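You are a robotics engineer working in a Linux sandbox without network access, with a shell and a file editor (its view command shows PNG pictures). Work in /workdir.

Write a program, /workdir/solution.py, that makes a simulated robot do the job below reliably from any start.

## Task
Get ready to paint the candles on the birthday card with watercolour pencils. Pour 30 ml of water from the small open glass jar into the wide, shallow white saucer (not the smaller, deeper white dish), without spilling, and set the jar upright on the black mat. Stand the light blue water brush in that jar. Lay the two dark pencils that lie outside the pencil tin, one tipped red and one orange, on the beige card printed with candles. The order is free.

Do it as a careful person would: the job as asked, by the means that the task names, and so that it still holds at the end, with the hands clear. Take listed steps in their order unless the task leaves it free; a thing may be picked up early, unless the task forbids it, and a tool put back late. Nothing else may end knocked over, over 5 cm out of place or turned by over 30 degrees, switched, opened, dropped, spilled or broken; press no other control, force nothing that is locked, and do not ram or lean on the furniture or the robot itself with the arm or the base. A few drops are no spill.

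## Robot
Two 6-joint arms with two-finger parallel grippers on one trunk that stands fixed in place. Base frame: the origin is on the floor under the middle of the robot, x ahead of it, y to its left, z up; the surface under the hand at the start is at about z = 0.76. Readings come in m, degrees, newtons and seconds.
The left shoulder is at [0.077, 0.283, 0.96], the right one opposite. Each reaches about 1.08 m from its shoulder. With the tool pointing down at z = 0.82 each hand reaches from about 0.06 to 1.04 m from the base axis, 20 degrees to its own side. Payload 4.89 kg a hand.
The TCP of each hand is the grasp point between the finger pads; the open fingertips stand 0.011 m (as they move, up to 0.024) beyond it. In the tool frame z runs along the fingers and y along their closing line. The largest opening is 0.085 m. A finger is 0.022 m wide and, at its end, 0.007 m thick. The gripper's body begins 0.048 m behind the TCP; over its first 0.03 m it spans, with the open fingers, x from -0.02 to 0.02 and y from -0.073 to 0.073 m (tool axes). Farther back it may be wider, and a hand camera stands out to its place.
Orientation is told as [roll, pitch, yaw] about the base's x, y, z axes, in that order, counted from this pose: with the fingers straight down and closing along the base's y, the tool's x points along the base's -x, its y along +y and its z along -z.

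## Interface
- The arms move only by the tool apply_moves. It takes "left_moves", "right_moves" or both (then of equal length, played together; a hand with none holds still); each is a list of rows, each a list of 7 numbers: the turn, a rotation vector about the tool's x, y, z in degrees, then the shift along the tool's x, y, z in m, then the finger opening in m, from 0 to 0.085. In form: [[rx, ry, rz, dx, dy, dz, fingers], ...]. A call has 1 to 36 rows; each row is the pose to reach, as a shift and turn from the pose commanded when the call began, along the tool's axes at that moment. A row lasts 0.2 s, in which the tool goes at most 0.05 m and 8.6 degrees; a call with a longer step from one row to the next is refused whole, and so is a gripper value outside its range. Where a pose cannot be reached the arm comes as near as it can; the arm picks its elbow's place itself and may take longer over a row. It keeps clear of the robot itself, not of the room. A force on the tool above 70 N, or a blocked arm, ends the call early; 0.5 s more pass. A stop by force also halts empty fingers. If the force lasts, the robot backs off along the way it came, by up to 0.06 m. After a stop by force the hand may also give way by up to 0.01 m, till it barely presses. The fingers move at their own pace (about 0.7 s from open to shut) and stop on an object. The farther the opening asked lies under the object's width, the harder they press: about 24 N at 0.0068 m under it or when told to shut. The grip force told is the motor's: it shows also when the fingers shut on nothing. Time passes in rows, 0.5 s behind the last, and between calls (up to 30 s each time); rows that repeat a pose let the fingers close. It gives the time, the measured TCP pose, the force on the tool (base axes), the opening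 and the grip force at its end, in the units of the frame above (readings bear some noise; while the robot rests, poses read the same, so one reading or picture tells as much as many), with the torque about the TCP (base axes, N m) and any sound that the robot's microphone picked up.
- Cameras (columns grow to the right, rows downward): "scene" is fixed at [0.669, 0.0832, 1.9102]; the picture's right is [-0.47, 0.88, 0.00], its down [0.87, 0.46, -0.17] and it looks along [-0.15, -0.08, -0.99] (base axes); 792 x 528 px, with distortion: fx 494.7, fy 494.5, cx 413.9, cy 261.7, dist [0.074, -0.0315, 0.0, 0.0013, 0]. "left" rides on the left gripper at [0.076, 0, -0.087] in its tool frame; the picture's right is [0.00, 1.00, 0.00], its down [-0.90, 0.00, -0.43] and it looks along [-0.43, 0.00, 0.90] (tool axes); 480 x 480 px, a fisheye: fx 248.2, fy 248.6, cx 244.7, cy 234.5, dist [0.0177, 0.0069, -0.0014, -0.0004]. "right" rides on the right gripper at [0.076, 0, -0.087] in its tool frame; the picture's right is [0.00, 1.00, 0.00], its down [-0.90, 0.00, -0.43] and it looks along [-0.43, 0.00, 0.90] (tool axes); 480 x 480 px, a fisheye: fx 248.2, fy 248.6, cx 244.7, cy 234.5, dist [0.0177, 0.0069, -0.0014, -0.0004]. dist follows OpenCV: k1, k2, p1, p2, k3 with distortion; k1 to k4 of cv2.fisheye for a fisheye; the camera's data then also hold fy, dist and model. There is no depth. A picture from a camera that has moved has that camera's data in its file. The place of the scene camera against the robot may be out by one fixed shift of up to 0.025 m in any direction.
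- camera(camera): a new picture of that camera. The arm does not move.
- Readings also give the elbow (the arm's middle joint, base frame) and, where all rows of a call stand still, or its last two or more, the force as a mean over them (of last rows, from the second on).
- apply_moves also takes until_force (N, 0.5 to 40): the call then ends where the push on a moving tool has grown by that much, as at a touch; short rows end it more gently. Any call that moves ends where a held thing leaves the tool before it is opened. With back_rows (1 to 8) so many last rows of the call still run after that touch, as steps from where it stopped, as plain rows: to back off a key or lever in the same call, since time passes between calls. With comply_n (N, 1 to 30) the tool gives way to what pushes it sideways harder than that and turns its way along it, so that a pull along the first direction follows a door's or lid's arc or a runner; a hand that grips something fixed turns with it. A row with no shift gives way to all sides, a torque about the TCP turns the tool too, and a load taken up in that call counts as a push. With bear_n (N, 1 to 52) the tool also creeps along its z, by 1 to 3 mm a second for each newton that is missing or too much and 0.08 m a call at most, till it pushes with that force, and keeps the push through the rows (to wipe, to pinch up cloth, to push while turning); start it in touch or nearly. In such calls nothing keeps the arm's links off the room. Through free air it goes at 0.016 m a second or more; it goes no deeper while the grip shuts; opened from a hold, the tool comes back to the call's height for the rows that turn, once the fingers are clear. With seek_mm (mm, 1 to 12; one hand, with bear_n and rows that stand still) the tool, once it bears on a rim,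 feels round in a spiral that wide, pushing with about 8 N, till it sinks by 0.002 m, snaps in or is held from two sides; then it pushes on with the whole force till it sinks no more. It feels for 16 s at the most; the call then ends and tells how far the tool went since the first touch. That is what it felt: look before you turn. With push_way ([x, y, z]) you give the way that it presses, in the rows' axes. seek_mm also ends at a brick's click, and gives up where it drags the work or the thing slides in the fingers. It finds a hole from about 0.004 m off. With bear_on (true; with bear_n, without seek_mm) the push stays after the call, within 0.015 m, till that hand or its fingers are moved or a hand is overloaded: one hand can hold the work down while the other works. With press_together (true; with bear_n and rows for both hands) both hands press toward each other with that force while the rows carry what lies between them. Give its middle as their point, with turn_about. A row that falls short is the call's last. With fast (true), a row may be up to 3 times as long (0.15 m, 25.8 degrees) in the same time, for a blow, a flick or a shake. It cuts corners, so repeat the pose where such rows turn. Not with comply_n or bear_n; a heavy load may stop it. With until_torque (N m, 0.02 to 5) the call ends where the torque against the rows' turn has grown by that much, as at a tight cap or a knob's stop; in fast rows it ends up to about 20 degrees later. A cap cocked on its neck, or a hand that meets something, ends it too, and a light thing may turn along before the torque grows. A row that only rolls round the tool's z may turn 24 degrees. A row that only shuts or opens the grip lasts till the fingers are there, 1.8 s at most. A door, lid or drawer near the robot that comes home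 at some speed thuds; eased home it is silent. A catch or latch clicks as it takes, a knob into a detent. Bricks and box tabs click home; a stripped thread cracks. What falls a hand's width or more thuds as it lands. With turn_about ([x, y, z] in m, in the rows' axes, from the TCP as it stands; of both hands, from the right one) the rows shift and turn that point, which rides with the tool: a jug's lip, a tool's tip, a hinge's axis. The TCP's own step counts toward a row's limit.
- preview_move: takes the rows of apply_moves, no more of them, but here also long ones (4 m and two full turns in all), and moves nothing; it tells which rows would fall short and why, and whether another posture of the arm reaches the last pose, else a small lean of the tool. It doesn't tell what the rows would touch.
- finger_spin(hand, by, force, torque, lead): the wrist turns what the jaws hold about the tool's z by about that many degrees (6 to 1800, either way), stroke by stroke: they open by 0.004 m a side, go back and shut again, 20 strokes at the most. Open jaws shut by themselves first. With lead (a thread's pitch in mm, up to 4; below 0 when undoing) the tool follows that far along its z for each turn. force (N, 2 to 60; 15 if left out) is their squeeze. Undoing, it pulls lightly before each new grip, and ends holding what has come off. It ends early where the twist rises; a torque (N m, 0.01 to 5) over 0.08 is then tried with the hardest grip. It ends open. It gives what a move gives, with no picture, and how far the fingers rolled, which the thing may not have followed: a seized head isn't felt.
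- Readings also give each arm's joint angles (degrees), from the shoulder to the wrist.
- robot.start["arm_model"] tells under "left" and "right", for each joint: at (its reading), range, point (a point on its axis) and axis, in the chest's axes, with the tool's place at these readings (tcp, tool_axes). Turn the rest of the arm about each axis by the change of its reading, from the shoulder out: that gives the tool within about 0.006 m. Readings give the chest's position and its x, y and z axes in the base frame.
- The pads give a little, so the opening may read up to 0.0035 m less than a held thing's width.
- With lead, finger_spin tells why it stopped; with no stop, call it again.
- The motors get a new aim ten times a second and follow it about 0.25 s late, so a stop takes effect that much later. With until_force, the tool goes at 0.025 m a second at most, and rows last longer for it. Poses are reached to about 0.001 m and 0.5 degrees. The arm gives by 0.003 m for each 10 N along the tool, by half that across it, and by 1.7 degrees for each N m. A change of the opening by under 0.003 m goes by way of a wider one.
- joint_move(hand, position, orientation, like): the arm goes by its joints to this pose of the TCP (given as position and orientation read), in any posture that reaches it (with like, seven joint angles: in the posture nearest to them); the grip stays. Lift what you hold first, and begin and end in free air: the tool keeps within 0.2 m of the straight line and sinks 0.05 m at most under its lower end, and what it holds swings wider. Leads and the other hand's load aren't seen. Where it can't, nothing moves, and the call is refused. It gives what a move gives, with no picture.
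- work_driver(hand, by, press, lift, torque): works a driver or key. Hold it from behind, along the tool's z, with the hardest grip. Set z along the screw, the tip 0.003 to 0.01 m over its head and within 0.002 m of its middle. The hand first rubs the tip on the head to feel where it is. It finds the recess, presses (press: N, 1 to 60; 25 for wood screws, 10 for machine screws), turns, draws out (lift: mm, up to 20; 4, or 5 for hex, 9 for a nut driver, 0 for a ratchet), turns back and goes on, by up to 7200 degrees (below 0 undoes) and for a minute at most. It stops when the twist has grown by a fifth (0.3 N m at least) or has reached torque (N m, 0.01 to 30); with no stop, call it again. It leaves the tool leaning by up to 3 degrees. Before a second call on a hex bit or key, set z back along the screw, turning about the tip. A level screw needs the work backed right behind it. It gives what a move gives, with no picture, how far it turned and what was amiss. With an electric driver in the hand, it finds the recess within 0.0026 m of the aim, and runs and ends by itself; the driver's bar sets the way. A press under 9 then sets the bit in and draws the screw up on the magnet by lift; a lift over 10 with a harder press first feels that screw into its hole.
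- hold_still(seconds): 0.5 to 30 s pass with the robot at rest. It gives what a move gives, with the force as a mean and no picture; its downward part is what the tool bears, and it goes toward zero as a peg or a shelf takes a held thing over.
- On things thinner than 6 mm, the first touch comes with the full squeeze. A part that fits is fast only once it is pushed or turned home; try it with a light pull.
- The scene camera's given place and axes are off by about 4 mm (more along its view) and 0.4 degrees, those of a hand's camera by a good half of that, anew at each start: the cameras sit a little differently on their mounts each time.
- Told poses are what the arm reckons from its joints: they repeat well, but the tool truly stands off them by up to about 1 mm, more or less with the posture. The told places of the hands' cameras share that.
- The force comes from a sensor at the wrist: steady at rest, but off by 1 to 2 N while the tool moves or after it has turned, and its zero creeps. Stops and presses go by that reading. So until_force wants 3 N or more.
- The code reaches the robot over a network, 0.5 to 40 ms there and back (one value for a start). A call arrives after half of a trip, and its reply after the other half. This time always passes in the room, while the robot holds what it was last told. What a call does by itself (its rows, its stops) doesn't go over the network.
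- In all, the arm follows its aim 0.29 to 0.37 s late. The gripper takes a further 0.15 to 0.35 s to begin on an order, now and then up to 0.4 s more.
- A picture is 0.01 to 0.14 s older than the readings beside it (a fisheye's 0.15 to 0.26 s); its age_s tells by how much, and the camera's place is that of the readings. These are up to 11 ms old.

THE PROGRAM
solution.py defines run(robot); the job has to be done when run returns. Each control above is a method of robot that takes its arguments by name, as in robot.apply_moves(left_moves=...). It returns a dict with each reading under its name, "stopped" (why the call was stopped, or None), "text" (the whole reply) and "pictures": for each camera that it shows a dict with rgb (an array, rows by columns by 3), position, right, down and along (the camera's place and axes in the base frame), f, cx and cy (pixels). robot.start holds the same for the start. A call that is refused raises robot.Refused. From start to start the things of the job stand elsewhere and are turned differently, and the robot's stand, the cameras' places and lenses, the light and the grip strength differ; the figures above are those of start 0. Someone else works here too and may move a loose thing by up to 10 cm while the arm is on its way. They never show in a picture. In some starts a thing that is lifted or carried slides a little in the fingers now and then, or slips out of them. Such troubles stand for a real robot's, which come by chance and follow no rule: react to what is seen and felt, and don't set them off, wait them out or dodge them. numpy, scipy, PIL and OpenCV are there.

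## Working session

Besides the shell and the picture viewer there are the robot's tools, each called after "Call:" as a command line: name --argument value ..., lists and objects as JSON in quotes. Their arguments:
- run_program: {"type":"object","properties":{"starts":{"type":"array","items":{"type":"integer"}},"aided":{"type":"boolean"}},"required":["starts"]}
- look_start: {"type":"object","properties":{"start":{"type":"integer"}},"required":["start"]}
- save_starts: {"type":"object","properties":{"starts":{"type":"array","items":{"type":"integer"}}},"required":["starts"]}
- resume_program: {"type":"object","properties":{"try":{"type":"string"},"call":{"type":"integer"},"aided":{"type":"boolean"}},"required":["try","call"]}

Start 0 reads:
t: 0.0
left_position: [0.6863, 0.3627, 1.0714]
left_orientation: [0.0, 0.0, 0.0]
left_force: [0.0, 0.0, 0.0]
left_wrist_torque: [0.0, 0.0, 0.0]
left_finger_gap: 0.0853
left_grasp_force: 0.1
left_joint angles: [-7.1, 17.2, 0.0, 80.5, 97.7, 90.0, -7.1]
left_elbow: [0.186, 0.4288, 1.3661]
right_position: [0.5748, -0.2142, 1.0846]
right_orientation: [0.0, 0.0, 0.0]
right_force: [0.0, 0.0, 0.0]
right_wrist_torque: [0.0, 0.0, 0.0]
right_finger_gap: 0.0853
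right_grasp_force: 0.0
right_joint angles: [7.8, 6.8, 0.0, 91.3, 98.1, 90.0, 7.8]
right_elbow: [0.109, -0.406, 1.382]
chest position: [0.0002, 0.0001, 0.96]
chest axes: [[1.0, -0.0002, 0.0], [0.0002, 1.0, 0.0], [0.0, 0.0, 1.0]]
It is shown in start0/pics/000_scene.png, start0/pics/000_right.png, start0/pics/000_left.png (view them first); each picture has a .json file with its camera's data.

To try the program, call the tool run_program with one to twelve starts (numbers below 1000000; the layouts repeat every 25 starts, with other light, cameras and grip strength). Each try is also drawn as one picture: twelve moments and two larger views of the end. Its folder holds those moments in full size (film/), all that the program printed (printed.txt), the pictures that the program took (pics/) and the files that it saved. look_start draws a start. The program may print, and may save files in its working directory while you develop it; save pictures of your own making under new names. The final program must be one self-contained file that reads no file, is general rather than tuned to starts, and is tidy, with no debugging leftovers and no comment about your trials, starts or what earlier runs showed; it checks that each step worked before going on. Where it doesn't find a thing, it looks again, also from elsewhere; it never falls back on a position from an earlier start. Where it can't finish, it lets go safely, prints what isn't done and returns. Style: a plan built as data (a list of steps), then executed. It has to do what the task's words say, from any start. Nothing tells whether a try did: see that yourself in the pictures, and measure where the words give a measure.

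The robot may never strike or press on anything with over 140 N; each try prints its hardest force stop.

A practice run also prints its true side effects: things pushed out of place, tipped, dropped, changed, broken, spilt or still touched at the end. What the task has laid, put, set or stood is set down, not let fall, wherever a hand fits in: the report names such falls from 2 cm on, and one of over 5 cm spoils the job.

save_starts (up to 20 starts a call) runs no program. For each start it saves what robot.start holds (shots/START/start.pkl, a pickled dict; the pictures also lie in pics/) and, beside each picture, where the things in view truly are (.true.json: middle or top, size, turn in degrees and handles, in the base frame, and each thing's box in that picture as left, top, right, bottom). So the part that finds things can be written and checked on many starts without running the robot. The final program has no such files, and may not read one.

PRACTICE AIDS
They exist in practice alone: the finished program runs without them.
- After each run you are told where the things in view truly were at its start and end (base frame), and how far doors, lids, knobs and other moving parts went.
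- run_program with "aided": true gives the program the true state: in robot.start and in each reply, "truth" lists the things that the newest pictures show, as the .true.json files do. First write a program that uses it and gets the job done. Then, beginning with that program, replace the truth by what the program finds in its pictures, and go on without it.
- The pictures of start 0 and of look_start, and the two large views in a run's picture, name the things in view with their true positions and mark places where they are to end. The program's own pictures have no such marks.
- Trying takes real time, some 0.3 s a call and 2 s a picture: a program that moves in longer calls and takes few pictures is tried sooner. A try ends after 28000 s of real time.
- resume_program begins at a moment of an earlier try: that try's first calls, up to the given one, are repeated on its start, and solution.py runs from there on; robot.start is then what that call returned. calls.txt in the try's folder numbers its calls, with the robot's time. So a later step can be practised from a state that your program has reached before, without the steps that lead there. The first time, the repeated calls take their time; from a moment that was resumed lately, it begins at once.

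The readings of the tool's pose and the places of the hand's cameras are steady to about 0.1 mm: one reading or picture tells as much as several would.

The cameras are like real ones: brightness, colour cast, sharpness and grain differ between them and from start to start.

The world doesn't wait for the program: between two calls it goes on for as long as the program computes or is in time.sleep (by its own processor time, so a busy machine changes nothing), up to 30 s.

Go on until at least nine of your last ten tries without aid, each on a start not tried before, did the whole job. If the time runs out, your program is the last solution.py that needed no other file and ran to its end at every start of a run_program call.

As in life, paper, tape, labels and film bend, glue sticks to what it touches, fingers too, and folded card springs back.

```bash
cd /workdir; ls -laR . | head -50; nproc; free -g; python3 -c "import sys,cv2,numpy,scipy;print(sys.version,cv2.__version__,numpy.__version__,scipy.__version__)"; pip list 2>/dev/null
```

```text
.:
total 16
drwxr-xr-x  4 agent agent 4096 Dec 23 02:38 .
drwxr-xr-x 22 root  root  4096 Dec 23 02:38 ..
drwxr-xr-x  2 agent agent 4096 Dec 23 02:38 pics
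drwxr-xr-x  3 agent agent 4096 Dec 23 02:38 start0

./pics:
total 8
drwxr-xr-x 2 agent agent 4096 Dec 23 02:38 .
drwxr-xr-x 4 agent agent 4096 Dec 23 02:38 ..

./start0:
total 12
drwxr-xr-x 3 agent agent 4096 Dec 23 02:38 .
drwxr-xr-x 4 agent agent 4096 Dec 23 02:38 ..
drwxr-xr-x 2 agent agent 4096 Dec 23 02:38 pics

./start0/pics:
total 1296
drwxr-xr-x 2 agent agent   4096 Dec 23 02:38 .
drwxr-xr-x 3 agent agent   4096 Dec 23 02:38 ..
-rw-r--r-- 1 agent agent    269 Jan  1  1970 000_left.json
-rw-r--r-- 1 agent agent 316674 Jan  1  1970 000_left.png
-rw-r--r-- 1 agent agent    272 Jan  1  1970 000_right.json
-rw-r--r-- 1 agent agent 292814 Jan  1  1970 000_right.png
-rw-r--r-- 1 agent agent    268 Jan  1  1970 000_scene.json
-rw-r--r-- 1 agent agent 689892 Jan  1  1970 000_scene.png
2
               total        used        free      shared  buff/cache   available
Mem:               3           0           3           0           0           3
Swap:              0           0           0
3.13.15 (main, Aug  5 2026, 12:25:43) [GCC 15.3.0] 4.12.0 2.3.5 1.16.1
```

View /workdir/start0/pics/000_scene.png

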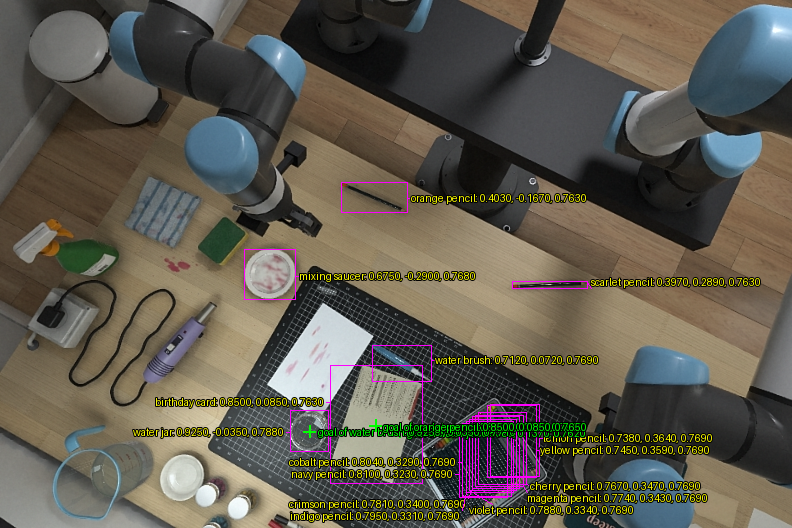

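View /workdir/start0/pics/000_right.png

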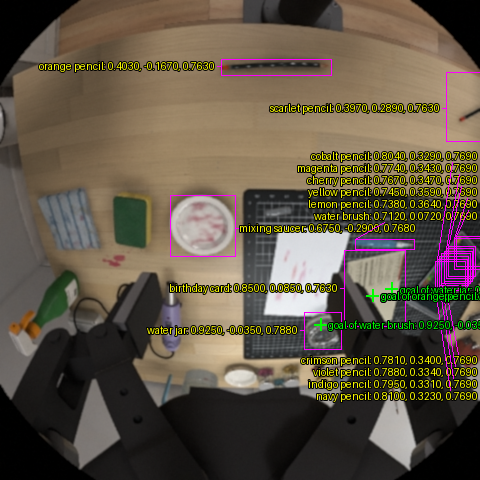

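View /workdir/start0/pics/000_left.png

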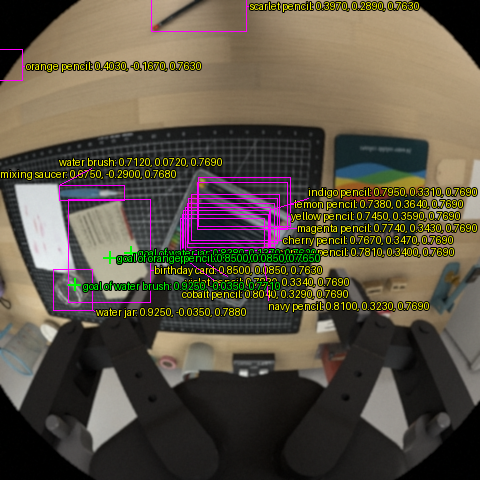

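Call:
save_starts --starts '[0,1,2,3,4,5,6,7,8,9,10,11,12,13,14,15,16,17,18,19]'

```text
shots/0: start.pkl, pics/000_scene.true.json, pics/000_right.true.json, pics/000_left.true.json
shots/1: start.pkl, pics/000_scene.true.json, pics/000_right.true.json, pics/000_left.true.json
shots/2: start.pkl, pics/000_scene.true.json, pics/000_right.true.json, pics/000_left.true.json
shots/3: start.pkl, pics/000_scene.true.json, pics/000_right.true.json, pics/000_left.true.json
shots/4: start.pkl, pics/000_scene.true.json, pics/000_right.true.json, pics/000_left.true.json
shots/5: start.pkl, pics/000_scene.true.json, pics/000_right.true.json, pics/000_left.true.json
shots/6: start.pkl, pics/000_scene.true.json, pics/000_right.true.json, pics/000_left.true.json
shots/7: start.pkl, pics/000_scene.true.json, pics/000_right.true.json, pics/000_left.true.json
shots/8: start.pkl, pics/000_scene.true.json, pics/000_right.true.json, pics/000_left.true.json
shots/9: start.pkl, pics/000_scene.true.json, pics/000_right.true.json, pics/000_left.true.json
shots/10: start.pkl, pics/000_scene.true.json, pics/000_right.true.json, pics/000_left.true.json
shots/11: start.pkl, pics/000_scene.true.json, pics/000_right.true.json, pics/000_left.true.json
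shots/12: start.pkl, pics/000_scene.true.json, pics/000_right.true.json, pics/000_left.true.json
shots/13: start.pkl, pics/000_scene.true.json, pics/000_right.true.json, pics/000_left.true.json
shots/14: start.pkl, pics/000_scene.true.json, pics/000_right.true.json, pics/000_left.true.json
shots/15: start.pkl, pics/000_scene.true.json, pics/000_right.true.json, pics/000_left.true.json
shots/16: start.pkl, pics/000_scene.true.json, pics/000_right.true.json, pics/000_left.true.json
shots/17: start.pkl, pics/000_scene.true.json, pics/000_right.true.json, pics/000_left.true.json
shots/18: start.pkl, pics/000_scene.true.json, pics/000_right.true.json, pics/000_left.true.json
shots/19: start.pkl, pics/000_scene.true.json, pics/000_right.true.json, pics/000_left.true.json
```

```bash
cd /workdir; cat start0/pics/*.json; ls -R shots | head -40
```

```text
{"position": [0.6102, 0.3627, 1.1576], "right": [-0.0003, 1.0, 0.0006], "down": [0.9037, 0.0, 0.4283], "along": [0.4283, 0.0008, -0.9037], "f": 248.2, "cx": 244.7, "cy": 234.5, "fy": 248.6, "dist": [0.0177, 0.0069, -0.0014, -0.0004], "model": "fisheye", "age_s": 0.196}{"position": [0.4981, -0.2134, 1.1707], "right": [-0.0008, 1.0, 0.001], "down": [0.9035, 0.0003, 0.4286], "along": [0.4286, 0.0013, -0.9035], "f": 248.2, "cx": 244.7, "cy": 234.5, "fy": 248.6, "dist": [0.0177, 0.0069, -0.0014, -0.0004], "model": "fisheye", "age_s": 0.252}{"position": [0.669, 0.0832, 1.9102], "right": [-0.467, 0.8843, 0.0], "down": [0.872, 0.4605, -0.1662], "along": [-0.147, -0.0776, -0.9861], "f": 494.7, "cx": 413.9, "cy": 261.7, "fy": 494.5, "dist": [0.074, -0.0315, 0.0, 0.0013, 0], "model": "radial", "age_s": 0.048}shots:
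0
1
10
11
12
13
14
15
16
17
18
19
2
3
4
5
6
7
8
9

shots/0:
pics
start.pkl

shots/0/pics:
000_left.json
000_left.png
000_left.true.json
000_right.json
000_right.png
000_right.true.json
000_scene.json
000_scene.png
000_scene.true.json

shots/1:
pics
start.pkl
```

```bash
cd /workdir; cat shots/0/pics/000_scene.true.json; echo; python3 -c "
import pickle
d=pickle.load(open('shots/0/start.pkl','rb'))
for k,v in d.items():
    if k=='pictures':
        for c,p in v.items(): print(c,{a:(b if a!='rgb' else b.shape) for a,b in p.items()})
    else: print(k,repr(v))
"
```

```text
{"time_s": 0.0, "things": [{"name": "water jar", "centre": [0.925, -0.035, 0.788], "size": [0.074, 0.084, 0.052], "yaw": 70.0, "tilt": 0, "foot_top_z": [0.762, 0.815], "box": [290, 410, 328, 451]}, {"name": "mixing saucer", "centre": [0.675, -0.29, 0.768], "size": [0.116, 0.116, 0.017], "yaw": -90.0, "tilt": 0, "foot_top_z": [0.759, 0.777], "box": [244, 249, 295, 299]}, {"name": "craft mat", "top": [0.838, 0.137, 0.762], "size": [0.66, 0.42], "yaw": -90.0}, {"name": "water brush", "centre": [0.712, 0.072, 0.769], "size": [0.012, 0.016, 0.155], "yaw": -91.0, "tilt": 90, "foot_top_z": [0.762, 0.775], "box": [372, 345, 431, 381]}, {"name": "scarlet pencil", "centre": [0.397, 0.289, 0.763], "size": [0.171, 0.008, 0.008], "yaw": -60.0, "tilt": 0, "foot_top_z": [0.759, 0.767], "box": [512, 281, 587, 288]}, {"name": "birthday card", "centre": [0.85, 0.085, 0.763], "corners": [[0.969, 0.036, 0.763], [0.943, 0.173, 0.763], [0.731, 0.133, 0.763], [0.757, -0.004, 0.763]], "top_z": 0.763, "own_corners": [[0.731, 0.133, 0.763], [0.757, -0.004, 0.763], [0.969, 0.036, 0.763], [0.943, 0.173, 0.763]], "lies_open": 1.0, "box": [330, 365, 422, 483]}, {"name": "orange pencil", "centre": [0.403, -0.167, 0.763], "size": [0.172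, 0.008, 0.008], "yaw": -86.0, "tilt": 0, "foot_top_z": [0.759, 0.767], "box": [341, 182, 407, 212]}, {"name": "lemon pencil", "centre": [0.738, 0.364, 0.769], "size": [0.174, 0.008, 0.008], "yaw": -119.0, "tilt": 0, "foot_top_z": [0.765, 0.772], "box": [490, 404, 539, 476]}, {"name": "yellow pencil", "centre": [0.745, 0.359, 0.769], "size": [0.173, 0.008, 0.008], "yaw": -119.0, "tilt": 0, "foot_top_z": [0.765, 0.772], "box": [487, 405, 536, 477]}, {"name": "cherry pencil", "centre": [0.767, 0.347, 0.769], "size": [0.172, 0.008, 0.008], "yaw": -119.0, "tilt": 0, "foot_top_z": [0.765, 0.772], "box": [478, 412, 526, 484]}, {"name": "magenta pencil", "centre": [0.774, 0.343, 0.769], "size": [0.171, 0.008, 0.008], "yaw": -119.0, "tilt": 0, "foot_top_z": [0.765, 0.772], "box": [475, 415, 523, 486]}, {"name": "crimson pencil", "centre": [0.781, 0.34, 0.769], "size": [0.173, 0.008, 0.008], "yaw": -119.0, "tilt": 0, "foot_top_z": [0.765, 0.772], "box": [472, 416, 519, 488]}, {"name": "violet pencil", "centre": [0.788, 0.334, 0.769], "size": [0.17, 0.008, 0.008], "yaw": -119.0, "tilt": 0, "foot_top_z": [0.765, 0.772], "box": [469, 419, 516, 490]}, {"name": "indigo pencil", "centre": [0.795, 0.331, 0.769], "size": [0.17, 0.008, 0.008], "yaw": -119.0, "tilt": 0, "foot_top_z": [0.765, 0.772], "box": [466, 421, 513, 492]}, {"name": "cobalt pencil", "centre": [0.804, 0.329, 0.769], "size": [0.174, 0.008, 0.008], "yaw": -119.0, "tilt": 0, "foot_top_z": [0.765, 0.772], "box": [462, 423, 511, 496]}, {"name": "navy pencil", "centre": [0.81, 0.323, 0.769], "size": [0.171, 0.008, 0.008], "yaw": -119.0, "tilt": 0, "foot_top_z": [0.765, 0.772], "box": [459, 425, 507, 497]}]}
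stopped None
text 't: 0.0\nleft_position: [0.6863, 0.3627, 1.0714]\nleft_orientation: [0.0, 0.0, 0.0]\nleft_force: [0.0, 0.0, 0.0]\nleft_wrist_torque: [0.0, 0.0, 0.0]\nleft_finger_gap: 0.0853\nleft_grasp_force: 0.1\nleft_joint angles: [-7.1, 17.2, 0.0, 80.5, 97.7, 90.0, -7.1]\nleft_elbow: [0.186, 0.4288, 1.3661]\nright_position: [0.5748, -0.2142, 1.0846]\nright_orientation: [0.0, 0.0, 0.0]\nright_force: [0.0, 0.0, 0.0]\nright_wrist_torque: [0.0, 0.0, 0.0]\nright_finger_gap: 0.0853\nright_grasp_force: 0.0\nright_joint angles: [7.8, 6.8, 0.0, 91.3, 98.1, 90.0, 7.8]\nright_elbow: [0.109, -0.406, 1.382]\nchest position: [0.0002, 0.0001, 0.96]\nchest axes: [[1.0, -0.0002, 0.0], [0.0002, 1.0, 0.0], [0.0, 0.0, 1.0]]'
t 0.0
left_position [0.6863, 0.3627, 1.0714]
left_orientation [0.0, 0.0, 0.0]
left_force [0.0, 0.0, 0.0]
left_wrist_torque [0.0, 0.0, 0.0]
left_finger_gap 0.0853
left_grasp_force 0.1
left_joint angles [-7.1, 17.2, 0.0, 80.5, 97.7, 90.0, -7.1]
left_elbow [0.186, 0.4288, 1.3661]
right_position [0.5748, -0.2142, 1.0846]
right_orientation [0.0, 0.0, 0.0]
right_force [0.0, 0.0, 0.0]
right_wrist_torque [0.0, 0.0, 0.0]
right_finger_gap 0.0853
right_grasp_force 0.0
right_joint angles [7.8, 6.8, 0.0, 91.3, 98.1, 90.0, 7.8]
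right_elbow [0.109, -0.406, 1.382]
chest position [0.0002, 0.0001, 0.96]
chest axes [[1.0, -0.0002, 0.0], [0.0002, 1.0, 0.0], [0.0, 0.0, 1.0]]
scene {'position': array([0.669 , 0.0832, 1.9102]), 'right': array([-0.467 ,  0.8843,  0.    ]), 'down': array([ 0.872 ,  0.4605, -0.1662]), 'along': array([-0.147 , -0.0776, -0.9861]), 'f': 494.7, 'cx': 413.9, 'cy': 261.7, 'fy': 494.5, 'dist': array([ 0.074 , -0.0315,  0.    ,  0.0013,  0.    ]), 'model': 'radial', 'age_s': 0.048, 'rgb': (528, 792, 3)}
right {'position': array([ 0.4981, -0.2134,  1.1707]), 'right': array([-8.e-04,  1.e+00,  1.e-03]), 'down': array([9.035e-01, 3.000e-04, 4.286e-01]), 'along': array([ 0.4286,  0.0013, -0.9035]), 'f': 248.2, 'cx': 244.7, 'cy': 234.5, 'fy': 248.6, 'dist': array([ 0.0177,  0.0069, -0.0014, -0.0004]), 'model': 'fisheye', 'age_s': 0.252, 'rgb': (480, 480, 3)}
left {'position': array([0.6102, 0.3627, 1.1576]), 'right': array([-3.e-04,  1.e+00,  6.e-04]), 'down': array([0.9037, 0.    , 0.4283]), 'along': array([ 4.283e-01,  8.000e-04, -9.037e-01]), 'f': 248.2, 'cx': 244.7, 'cy': 234.5, 'fy': 248.6, 'dist': array([ 0.0177,  0.0069, -0.0014, -0.0004]), 'model': 'fisheye', 'age_s': 0.196, 'rgb': (480, 480, 3)}
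arm_model {'left': {'at': [-7.12, 17.21, 0.0, 80.5, 97.72, 89.98, -7.12], 'range': [[-170.0, 170.0], [-95.0, 112.0], [0.0, 0.0], [2.0, 164.0], [-66.0, 273.0], [-170.0, 170.0], [-175.0, 175.0]], 'point': [[0.06, 0.42, 0.0], [0.0771, 0.2831, 0.0], [0.0771, 0.2831, 0.0], [0.1856, 0.4286, 0.406], [0.5711, 0.4768, 0.3534], [0.5868, 0.3508, 0.3534], [0.6861, 0.3631, 0.2534]], 'axis': [[0.0, 0.0, -1.0], [-0.1239, 0.9923, 0.0], [0.0, 0.0, 0.0], [-0.1239, 0.9923, 0.0], [0.1239, -0.9923, 0.0], [0.9923, 0.1239, 0.0002], [-0.0003, 0.0004, 1.0]], 'slides': [False, False, False, False, False, False, False], 'tcp': [0.6861, 0.3631, 0.1114], 'tool_axes': [[-1.0, 0.0001, -0.0003], [0.0001, 1.0, -0.0004], [0.0003, -0.0004, -1.0]]}, 'right': {'at': [7.82, 6.76, 0.0, 91.34, 98.14, 90.0, 7.8], 'range': [[-170.0, 170.0], [-95.0, 112.0], [0.0, 0.0], [2.0, 164.0], [-66.0, 273.0], [-170.0, 170.0], [-175.0, 175.0]], 'point': [[0.06, -0.42, 0.0], [0.0412, -0.2833, 0.0], [0.0412, -0.2833, 0.0], [0.1086, -0.4063, 0.422], [0.4931, -0.3534, 0.3668], [0.4758, -0.2276, 0.3668], [0.575, -0.214, 0.2669]], 'axis': [[0.0, 0.0, 1.0], [-0.1361, 0.9907, 0.0], [0.0, 0.0, 0.0], [-0.1361, 0.9907, 0.0], [0.1361, -0.9907, 0.0], [-0.9907, -0.1361, -0.0007], [0.0006, 0.0001, -1.0]], 'slides': [False, False, False, False, False, False, False], 'tcp': [0.575, -0.214, 0.1248], 'tool_axes': [[-1.0, -0.0004, -0.0006], [-0.0004, 1.0, 0.0001], [0.0006, 0.0001, -1.0]]}}
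```

```bash
cd /workdir; mkdir -p dev v; python3 -c "
import cv2,numpy as np
for k in range(5):
    ims=[cv2.imread(f'shots/{i}/pics/000_scene.png') for i in range(4*k,4*k+4)]
    print([i.shape for i in ims])
    cv2.imwrite(f'v/sc{k}.png',np.vstack([np.hstack(ims[:2]),np.hstack(ims[2:])]))
im=cv2.imread('shots/0/pics/000_scene.png')
cv2.imwrite('v/s0.png',cv2.resize(im,None,fx=2,fy=2,interpolation=cv2.INTER_CUBIC))
"
```

```text
[(528, 792, 3), (528, 792, 3), (528, 792, 3), (528, 792, 3)]
[(528, 792, 3), (528, 792, 3), (528, 792, 3), (528, 792, 3)]
[(528, 792, 3), (528, 792, 3), (528, 792, 3), (528, 792, 3)]
[(528, 792, 3), (528, 792, 3), (528, 792, 3), (528, 792, 3)]
[(528, 792, 3), (528, 792, 3), (528, 792, 3), (528, 792, 3)]
```

View /workdir/v/s0.png

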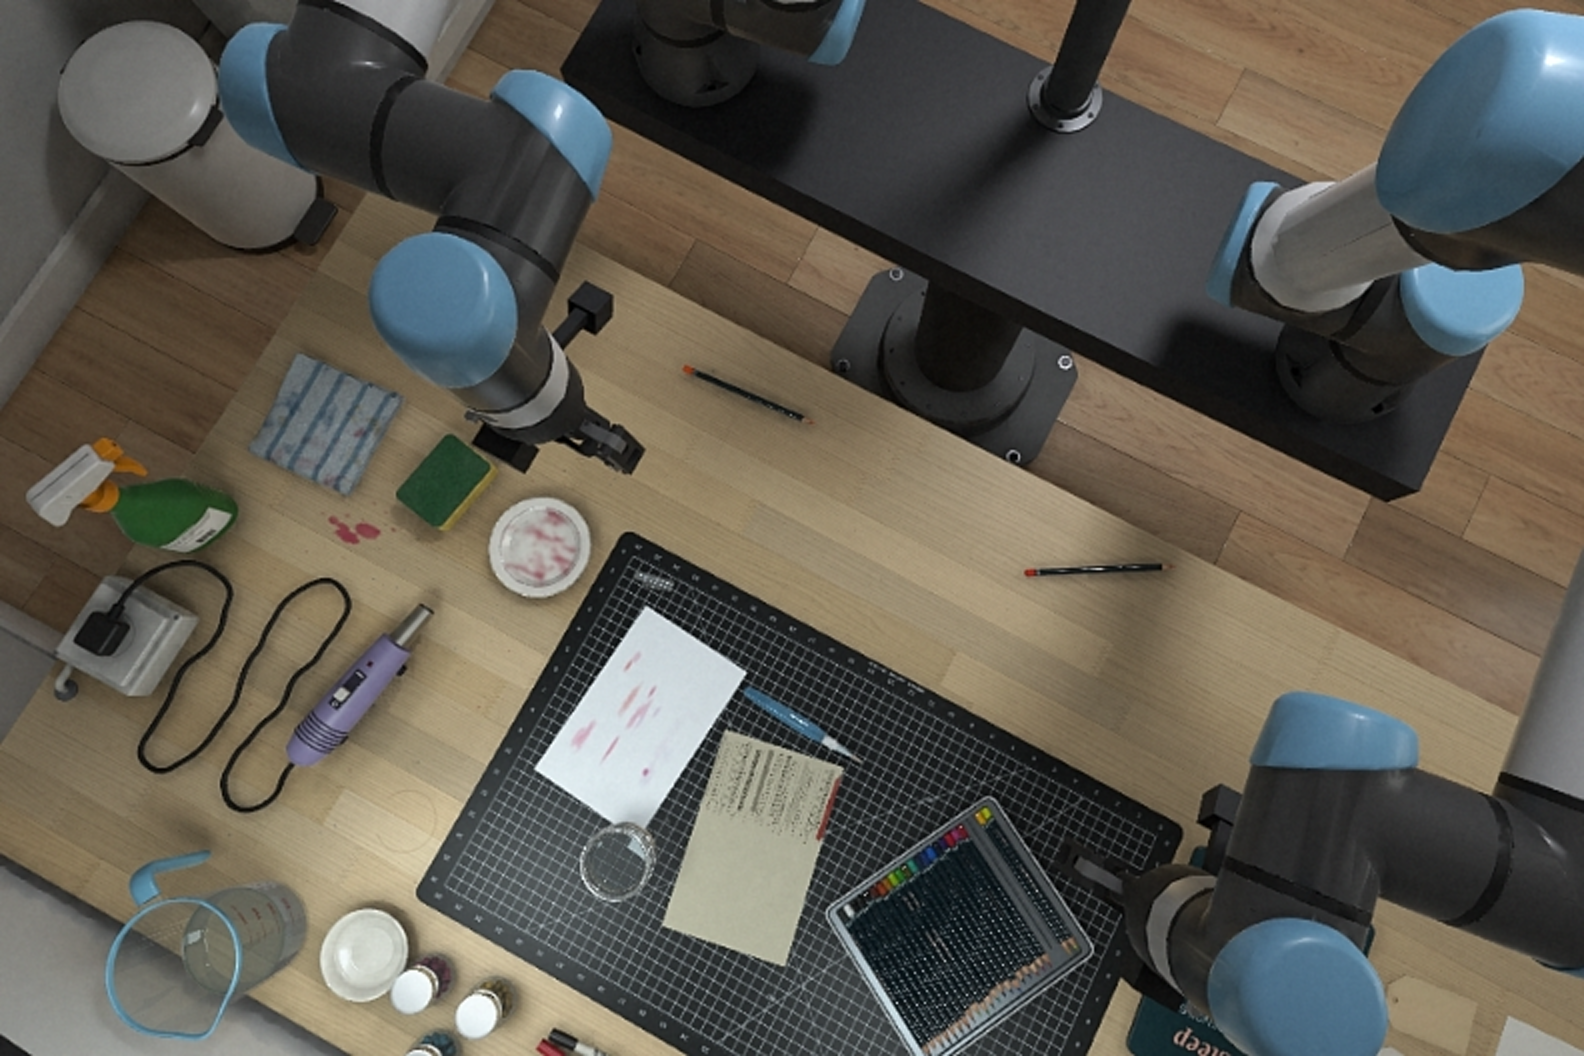

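View /workdir/v/sc0.png

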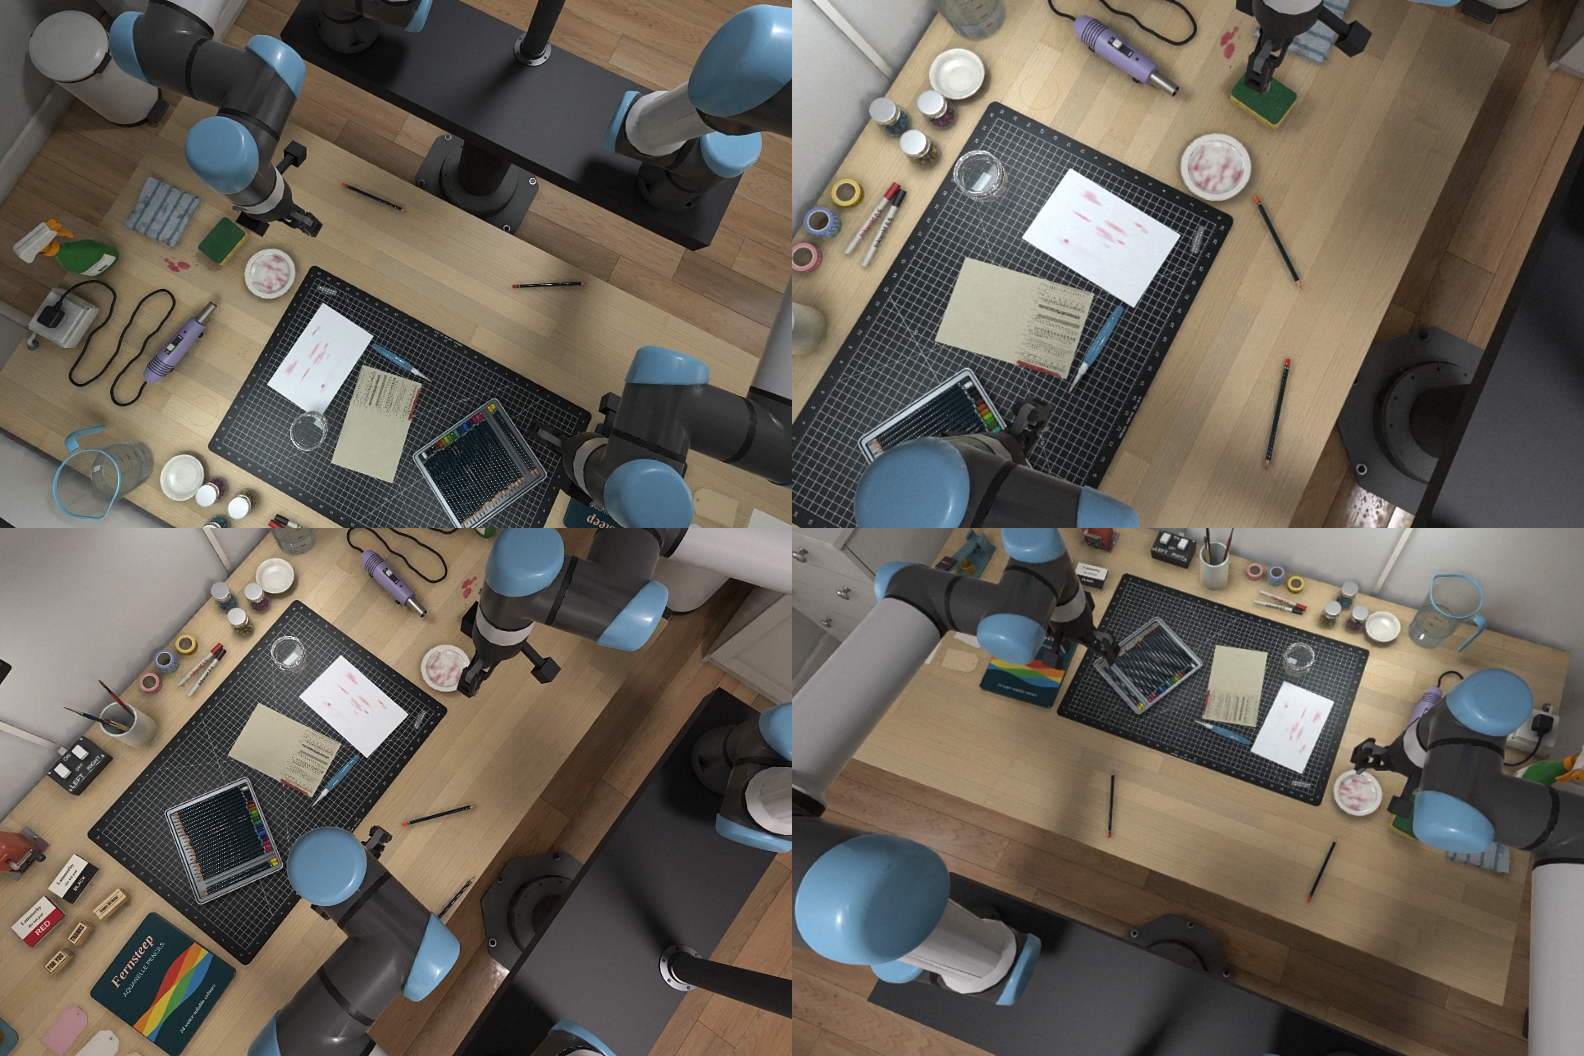

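View /workdir/v/sc1.png

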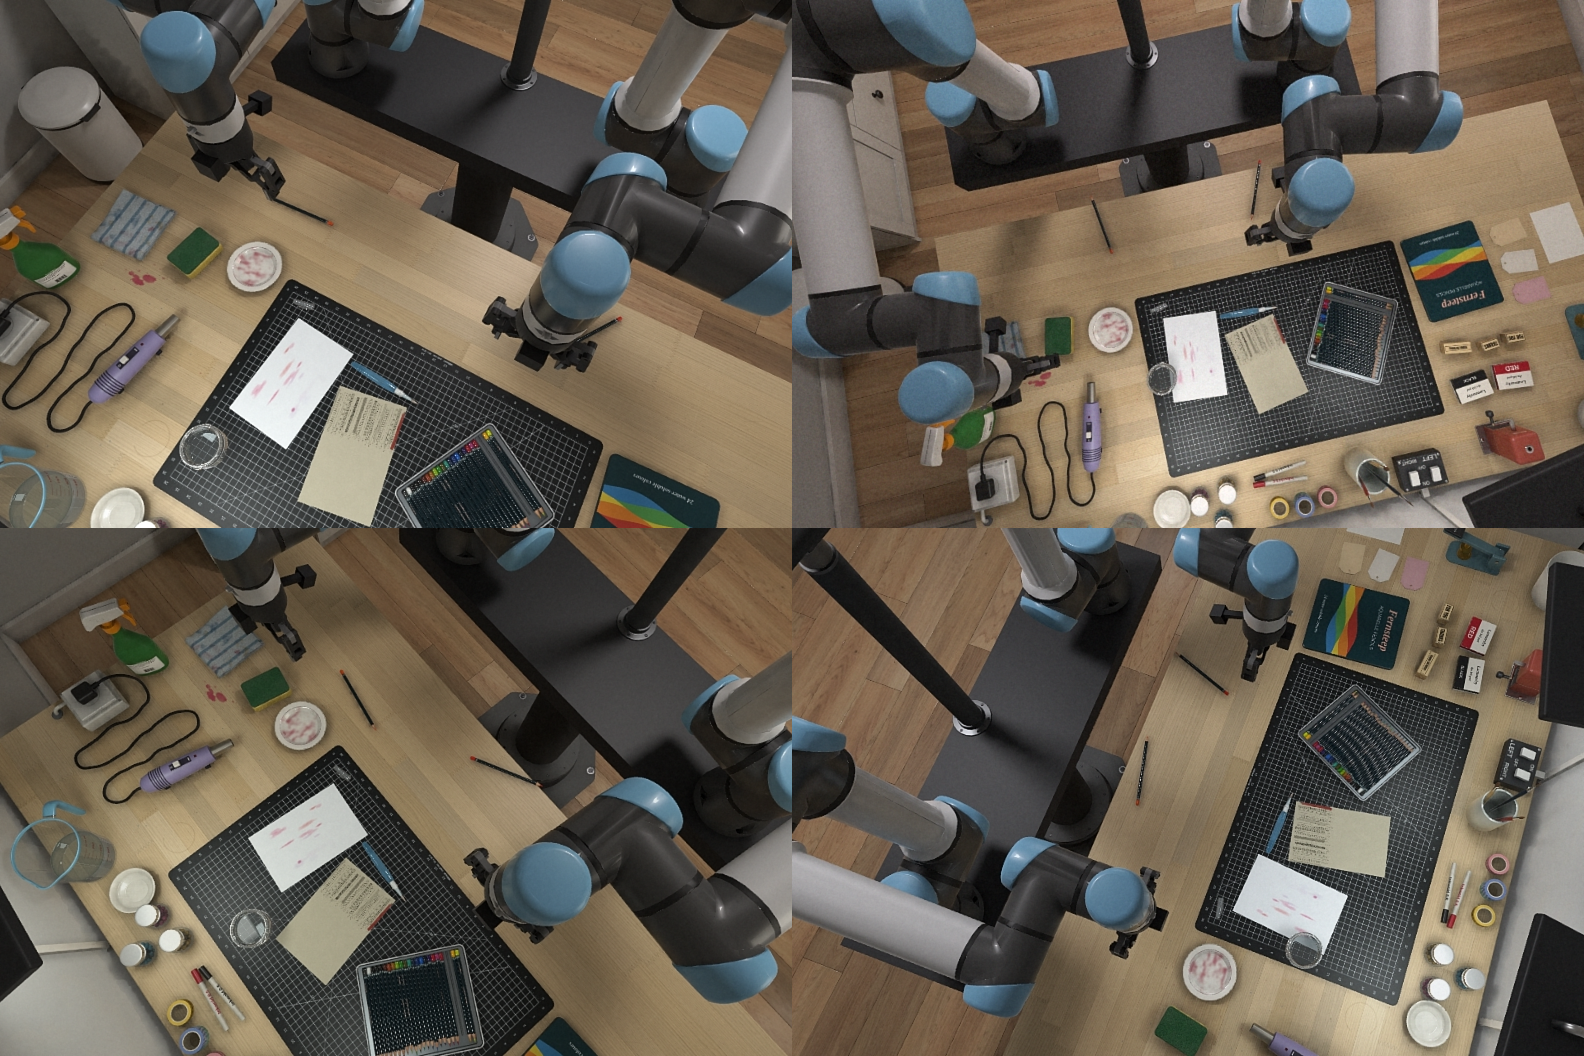

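```bash
cd /workdir; python3 -c "
import json,pickle,numpy as np
for i in range(20):
    T={}
    for c in ['scene','left','right']:
        for t in json.load(open(f'shots/{i}/pics/000_{c}.true.json'))['things']: T.setdefault(t['name'],t)
    d=pickle.load(open(f'shots/{i}/start.pkl','rb'))
    def f(n):
        t=T.get(n)
        if not t: return n+' NONE'
        c=t.get('centre',t.get('top'))
        y=t.get('yaw')
        if y is None:
            k=np.array(t['own_corners']);v=k[2]-k[1];y=round(np.degrees(np.arctan2(v[1],v[0])))
        return '%s %.2f %.2f %d|'%(n.split()[-1][:3] if 'penc' not in n else n[:3],c[0],c[1],y)
    print(i,*[f(n) for n in ['water jar','mixing saucer','craft mat','water brush','birthday card','scarlet pencil','orange pencil','cherry pencil']])
    print('   ',T['water jar']['size'],T['water jar']['foot_top_z'],T['mixing saucer']['size'],T['water brush']['size'],T['craft mat']['size'],d['pictures']['scene']['position'],d['chest position'])
"
```

```text
0 jar 0.93 -0.04 70| sau 0.68 -0.29 -90| mat 0.84 0.14 -90| bru 0.71 0.07 -91| car 0.85 0.09 11| sca 0.40 0.29 -60| ora 0.40 -0.17 -86| che 0.77 0.35 -119|
    [0.074, 0.084, 0.052] [0.762, 0.815] [0.116, 0.116, 0.017] [0.012, 0.016, 0.155] [0.66, 0.42] [0.669  0.0832 1.9102] [0.0002, 0.0001, 0.96]
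1 jar 1.00 0.06 -106| sau 0.68 -0.13 -91| mat 0.84 0.29 -90| bru 0.71 0.22 -84| car 0.85 0.23 11| sca 0.41 0.18 -76| ora 0.53 -0.06 -38| che 0.77 0.50 -119|
    [0.074, 0.084, 0.052] [0.762, 0.814] [0.116, 0.116, 0.017] [0.012, 0.016, 0.155] [0.66, 0.42] [0.5209 0.2311 1.8991] [-0.0001, 0.0001, 0.9601]
2 jar 0.97 -0.04 26| sau 0.68 -0.24 -90| mat 0.84 0.19 -90| bru 0.71 0.12 -86| car 0.85 0.14 11| sca 0.35 0.19 85| ora 0.48 0.04 52| cherry pencil NONE
    [0.074, 0.084, 0.052] [0.762, 0.814] [0.116, 0.116, 0.017] [0.012, 0.016, 0.155] [0.66, 0.42] [0.429  0.2009 1.9253] [0.0001, -0.0, 0.96]
3 jar 0.96 -0.05 -167| sau 0.68 -0.29 -90| mat 0.84 0.14 -90| bru 0.71 0.07 -87| car 0.85 0.09 11| sca 0.44 0.26 -160| ora 0.47 -0.27 173| che 0.77 0.35 -119|
    [0.074, 0.084, 0.052] [0.762, 0.814] [0.116, 0.116, 0.017] [0.012, 0.016, 0.155] [0.66, 0.42] [ 0.2965 -0.0387  1.8348] [0.0, 0.0, 0.9601]
4 jar 0.97 -0.16 120| sau 0.63 -0.29 97| mat 0.84 0.14 -90| bru 0.71 0.07 -86| car 0.85 0.09 11| sca 0.43 0.39 146| ora 0.46 -0.29 93| che 0.77 0.35 -119|
    [0.074, 0.084, 0.052] [0.762, 0.814] [0.116, 0.116, 0.017] [0.012, 0.016, 0.155] [0.66, 0.42] [0.8834 0.2162 1.8773] [0.0, -0.0002, 0.96]
5 jar 0.77 -0.13 -101| sau 0.62 -0.24 -90| mat 0.79 0.19 -90| bru 0.66 0.12 -96| car 0.80 0.14 11| sca 0.34 0.22 158| ora 0.34 -0.21 8| cherry pencil NONE
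    [0.074, 0.084, 0.052] [0.762, 0.814] [0.116, 0.116, 0.017] [0.012, 0.016, 0.155] [0.66, 0.42] [0.6395 0.011  1.9019] [0.0001, 0.0001, 0.9599]
6 jar 0.99 -0.01 16| sau 0.65 -0.30 -180| mat 0.84 0.14 -90| bru 0.71 0.07 -85| car 0.85 0.09 11| sca 0.36 0.07 -63| ora 0.51 -0.27 -100| che 0.77 0.35 -119|
    [0.074, 0.084, 0.052] [0.762, 0.814] [0.116, 0.116, 0.017] [0.012, 0.016, 0.155] [0.66, 0.42] [0.7381 0.1852 1.9028] [-0.0, -0.0, 0.9602]
7 jar 0.80 -0.23 134| sau 0.62 -0.34 -90| mat 0.79 0.09 -90| bru 0.66 0.02 -95| car 0.80 0.04 11| sca 0.36 0.31 -21| ora 0.32 0.03 -76| che 0.72 0.30 -119|
    [0.074, 0.084, 0.052] [0.762, 0.815] [0.116, 0.116, 0.017] [0.012, 0.016, 0.155] [0.66, 0.42] [ 0.6099 -0.3401  2.2253] [-0.0003, -0.0001, 0.96]
8 jar 0.72 -0.00 -175| sau 0.50 -0.30 178| mat 0.74 0.14 -90| bru 0.61 0.07 -96| car 0.75 0.09 11| sca 0.38 0.46 -24| ora 0.40 -0.17 -178| che 0.67 0.35 -119|
    [0.074, 0.084, 0.052] [0.763, 0.815] [0.116, 0.116, 0.017] [0.012, 0.016, 0.155] [0.66, 0.42] [0.3147 0.2134 1.8887] [0.0001, 0.0002, 0.96]
9 jar 0.85 -0.05 -30| sau 0.57 -0.19 -90| mat 0.74 0.24 -90| bru 0.61 0.17 -88| car 0.75 0.18 11| sca 0.33 0.35 -97| ora 0.36 -0.11 175| che 0.67 0.45 -119|
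    [0.074, 0.084, 0.052] [0.762, 0.814] [0.116, 0.116, 0.017] [0.012, 0.016, 0.155] [0.66, 0.42] [0.8142 0.1265 1.8571] [-0.0002, -0.0, 0.96]
10 jar 0.82 -0.12 167| sau 0.70 -0.24 -89| mat 0.84 0.19 -90| bru 0.71 0.12 -96| car 0.85 0.14 11| sca 0.42 0.22 163| ora 0.41 0.06 -169| che 0.77 0.40 -119|
    [0.074, 0.084, 0.052] [0.762, 0.815] [0.116, 0.116, 0.017] [0.012, 0.016, 0.155] [0.66, 0.42] [0.318  0.0702 1.8672] [-0.0001, 0.0, 0.9602]
11 jar 0.93 0.13 -171| sau 0.62 -0.19 -90| mat 0.79 0.24 -90| bru 0.66 0.17 -88| car 0.80 0.18 11| sca 0.47 0.58 108| ora 0.44 0.28 -1| che 0.72 0.45 -119|
    [0.074, 0.084, 0.052] [0.762, 0.815] [0.116, 0.116, 0.017] [0.012, 0.016, 0.155] [0.66, 0.42] [0.6058 0.0889 1.8872] [0.0, -0.0, 0.9601]
12 jar 0.98 -0.03 79| sau 0.62 -0.24 -90| mat 0.79 0.19 -90| bru 0.66 0.12 -82| car 0.80 0.14 11| sca 0.46 0.37 16| ora 0.46 0.09 82| che 0.72 0.40 -119|
    [0.074, 0.084, 0.052] [0.762, 0.814] [0.116, 0.116, 0.017] [0.012, 0.016, 0.155] [0.66, 0.42] [ 0.8528 -0.1309  1.8014] [-0.0001, 0.0, 0.9601]
13 jar 0.97 -0.10 -16| sau 0.72 -0.29 -90| mat 0.89 0.14 -90| bru 0.76 0.07 -91| car 0.90 0.09 11| sca 0.47 0.27 -7| ora 0.62 -0.27 -108| che 0.82 0.35 -119|
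    [0.074, 0.084, 0.052] [0.762, 0.814] [0.116, 0.116, 0.017] [0.012, 0.016, 0.155] [0.66, 0.42] [ 0.6083 -0.2412  1.8508] [-0.0001, 0.0, 0.9601]
14 jar 0.98 0.00 -88| sau 0.64 -0.24 74| mat 0.79 0.19 -90| bru 0.66 0.12 -82| car 0.80 0.14 11| sca 0.41 0.35 172| ora 0.48 0.11 142| che 0.72 0.40 -119|
    [0.074, 0.084, 0.052] [0.762, 0.814] [0.116, 0.116, 0.017] [0.012, 0.016, 0.155] [0.66, 0.42] [0.9176 0.4518 2.135 ] [0.0003, 0.0, 0.9602]
15 jar 0.99 -0.11 -58| sau 0.72 -0.29 -90| mat 0.89 0.14 -90| bru 0.76 0.07 -88| car 0.90 0.09 11| sca 0.43 0.27 70| ora 0.57 -0.09 83| che 0.82 0.35 -119|
    [0.074, 0.084, 0.052] [0.762, 0.814] [0.116, 0.116, 0.017] [0.012, 0.016, 0.155] [0.66, 0.42] [ 0.8618 -0.2674  1.8354] [0.0001, -0.0, 0.96]
16 jar 0.95 0.03 118| sau 0.71 -0.24 -19| mat 0.94 0.19 -90| bru 0.81 0.12 -95| car 0.95 0.14 11| sca 0.68 0.25 -95| ora 0.48 -0.07 -95| cherry pencil NONE
    [0.074, 0.084, 0.052] [0.762, 0.815] [0.116, 0.116, 0.017] [0.012, 0.016, 0.155] [0.66, 0.42] [0.6543 0.2682 1.9029] [-0.0001, -0.0, 0.96]
17 jar 0.88 0.17 -98| sau 0.52 -0.21 -93| mat 0.69 0.24 -90| bru 0.56 0.17 -81| car 0.70 0.18 11| sca 0.28 0.21 104| ora 0.22 0.03 106| che 0.62 0.45 -119|
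    [0.074, 0.084, 0.052] [0.762, 0.814] [0.116, 0.116, 0.017] [0.012, 0.016, 0.155] [0.66, 0.42] [0.4085 0.4852 1.8444] [0.0001, 0.0001, 0.96]
18 jar 1.02 -0.01 -26| sau 0.68 -0.19 -90| mat 0.84 0.24 -90| bru 0.71 0.17 -83| car 0.85 0.18 11| sca 0.36 0.46 -102| ora 0.51 -0.05 -143| che 0.77 0.45 -119|
    [0.074, 0.084, 0.052] [0.762, 0.814] [0.116, 0.116, 0.017] [0.012, 0.016, 0.155] [0.66, 0.42] [0.62   0.2502 1.9168] [-0.0001, -0.0, 0.9601]
19 jar 0.88 0.09 -107| sau 0.45 -0.28 -1| mat 0.69 0.14 -90| bru 0.56 0.07 -82| car 0.70 0.09 11| sca 0.23 0.24 78| ora 0.36 0.03 159| che 0.62 0.35 -119|
    [0.074, 0.084, 0.052] [0.762, 0.814] [0.116, 0.116, 0.017] [0.012, 0.016, 0.155] [0.66, 0.42] [ 3.0850e-01 -3.0000e-04  1.8949e+00] [-0.0, 0.0, 0.9601]
```

View /workdir/v/sc4.png

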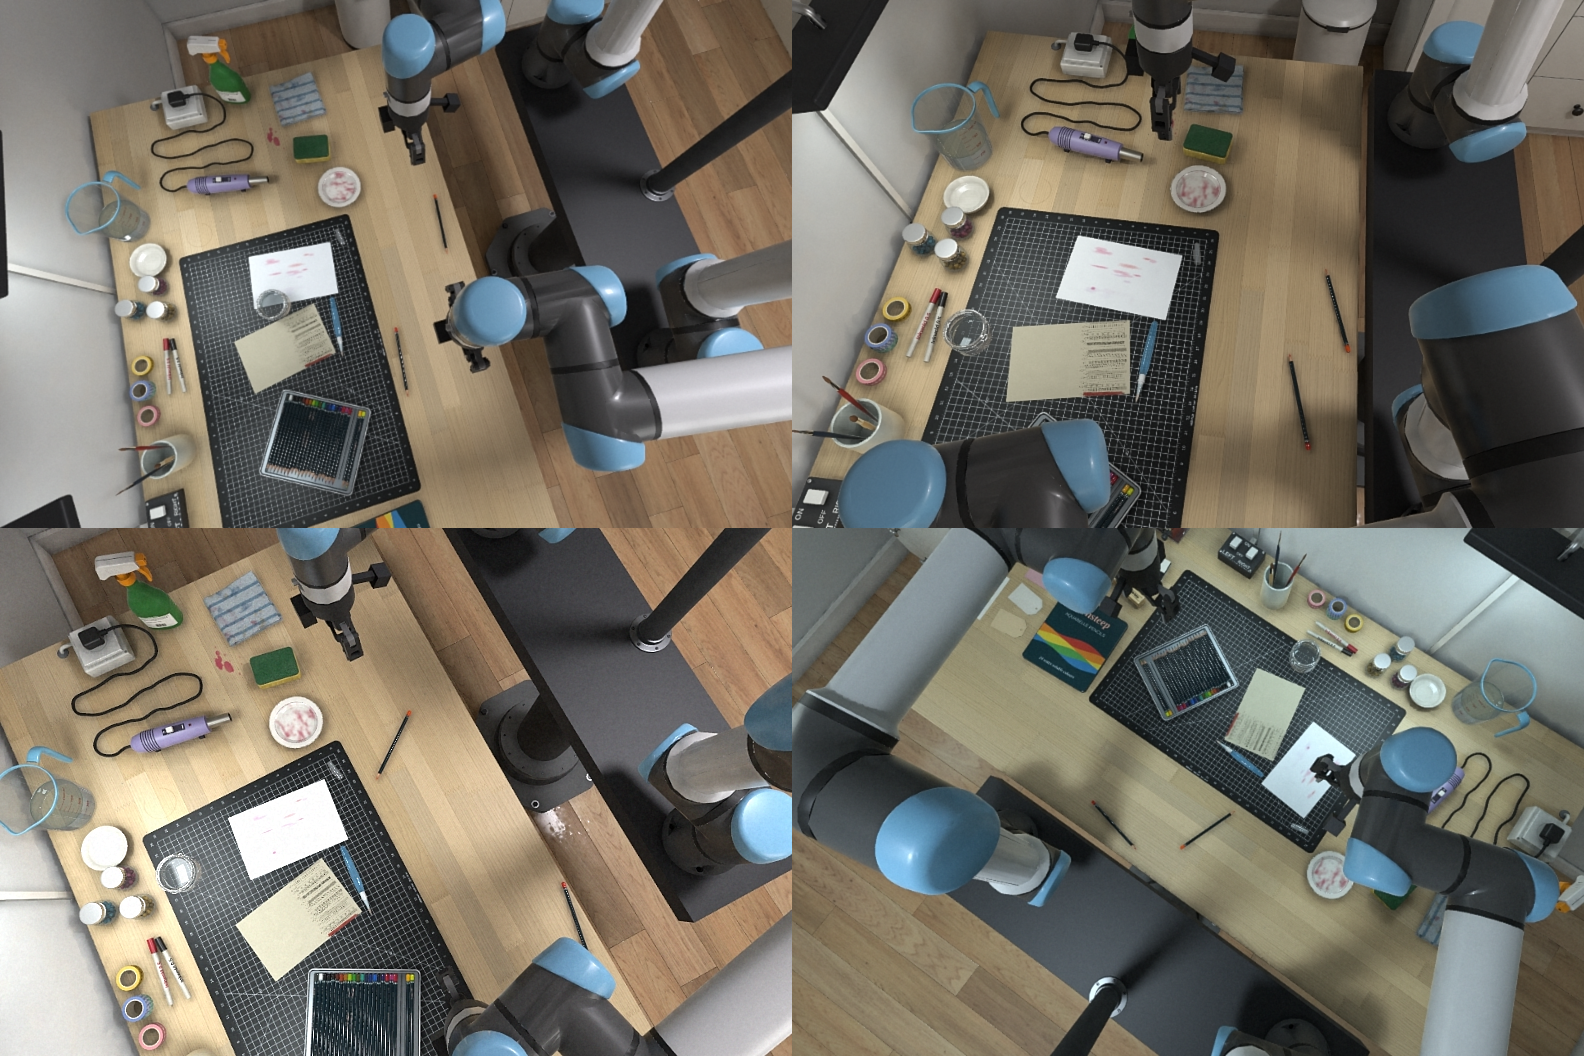

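```bash
cd /workdir; python3 -c "
import cv2,numpy as np,json
tiles=[]
for i in range(20):
    im=cv2.imread(f'shots/{i}/pics/000_scene.png')
    t=[t for t in json.load(open(f'shots/{i}/pics/000_scene.true.json'))['things'] if t['name']=='water jar']
    if not t: tiles.append(np.zeros((280,280,3),np.uint8));continue
    b=t[0]['box'];c=((b[0]+b[2])/2,(b[1]+b[3])/2)
    tiles.append(cv2.resize(cv2.getRectSubPix(im,(70,70),c),None,fx=4,fy=4,interpolation=cv2.INTER_CUBIC))
cv2.imwrite('v/jars.png',np.vstack([np.hstack(tiles[5*k:5*k+5]) for k in range(4)]))
"
```

```text
(no output)
```

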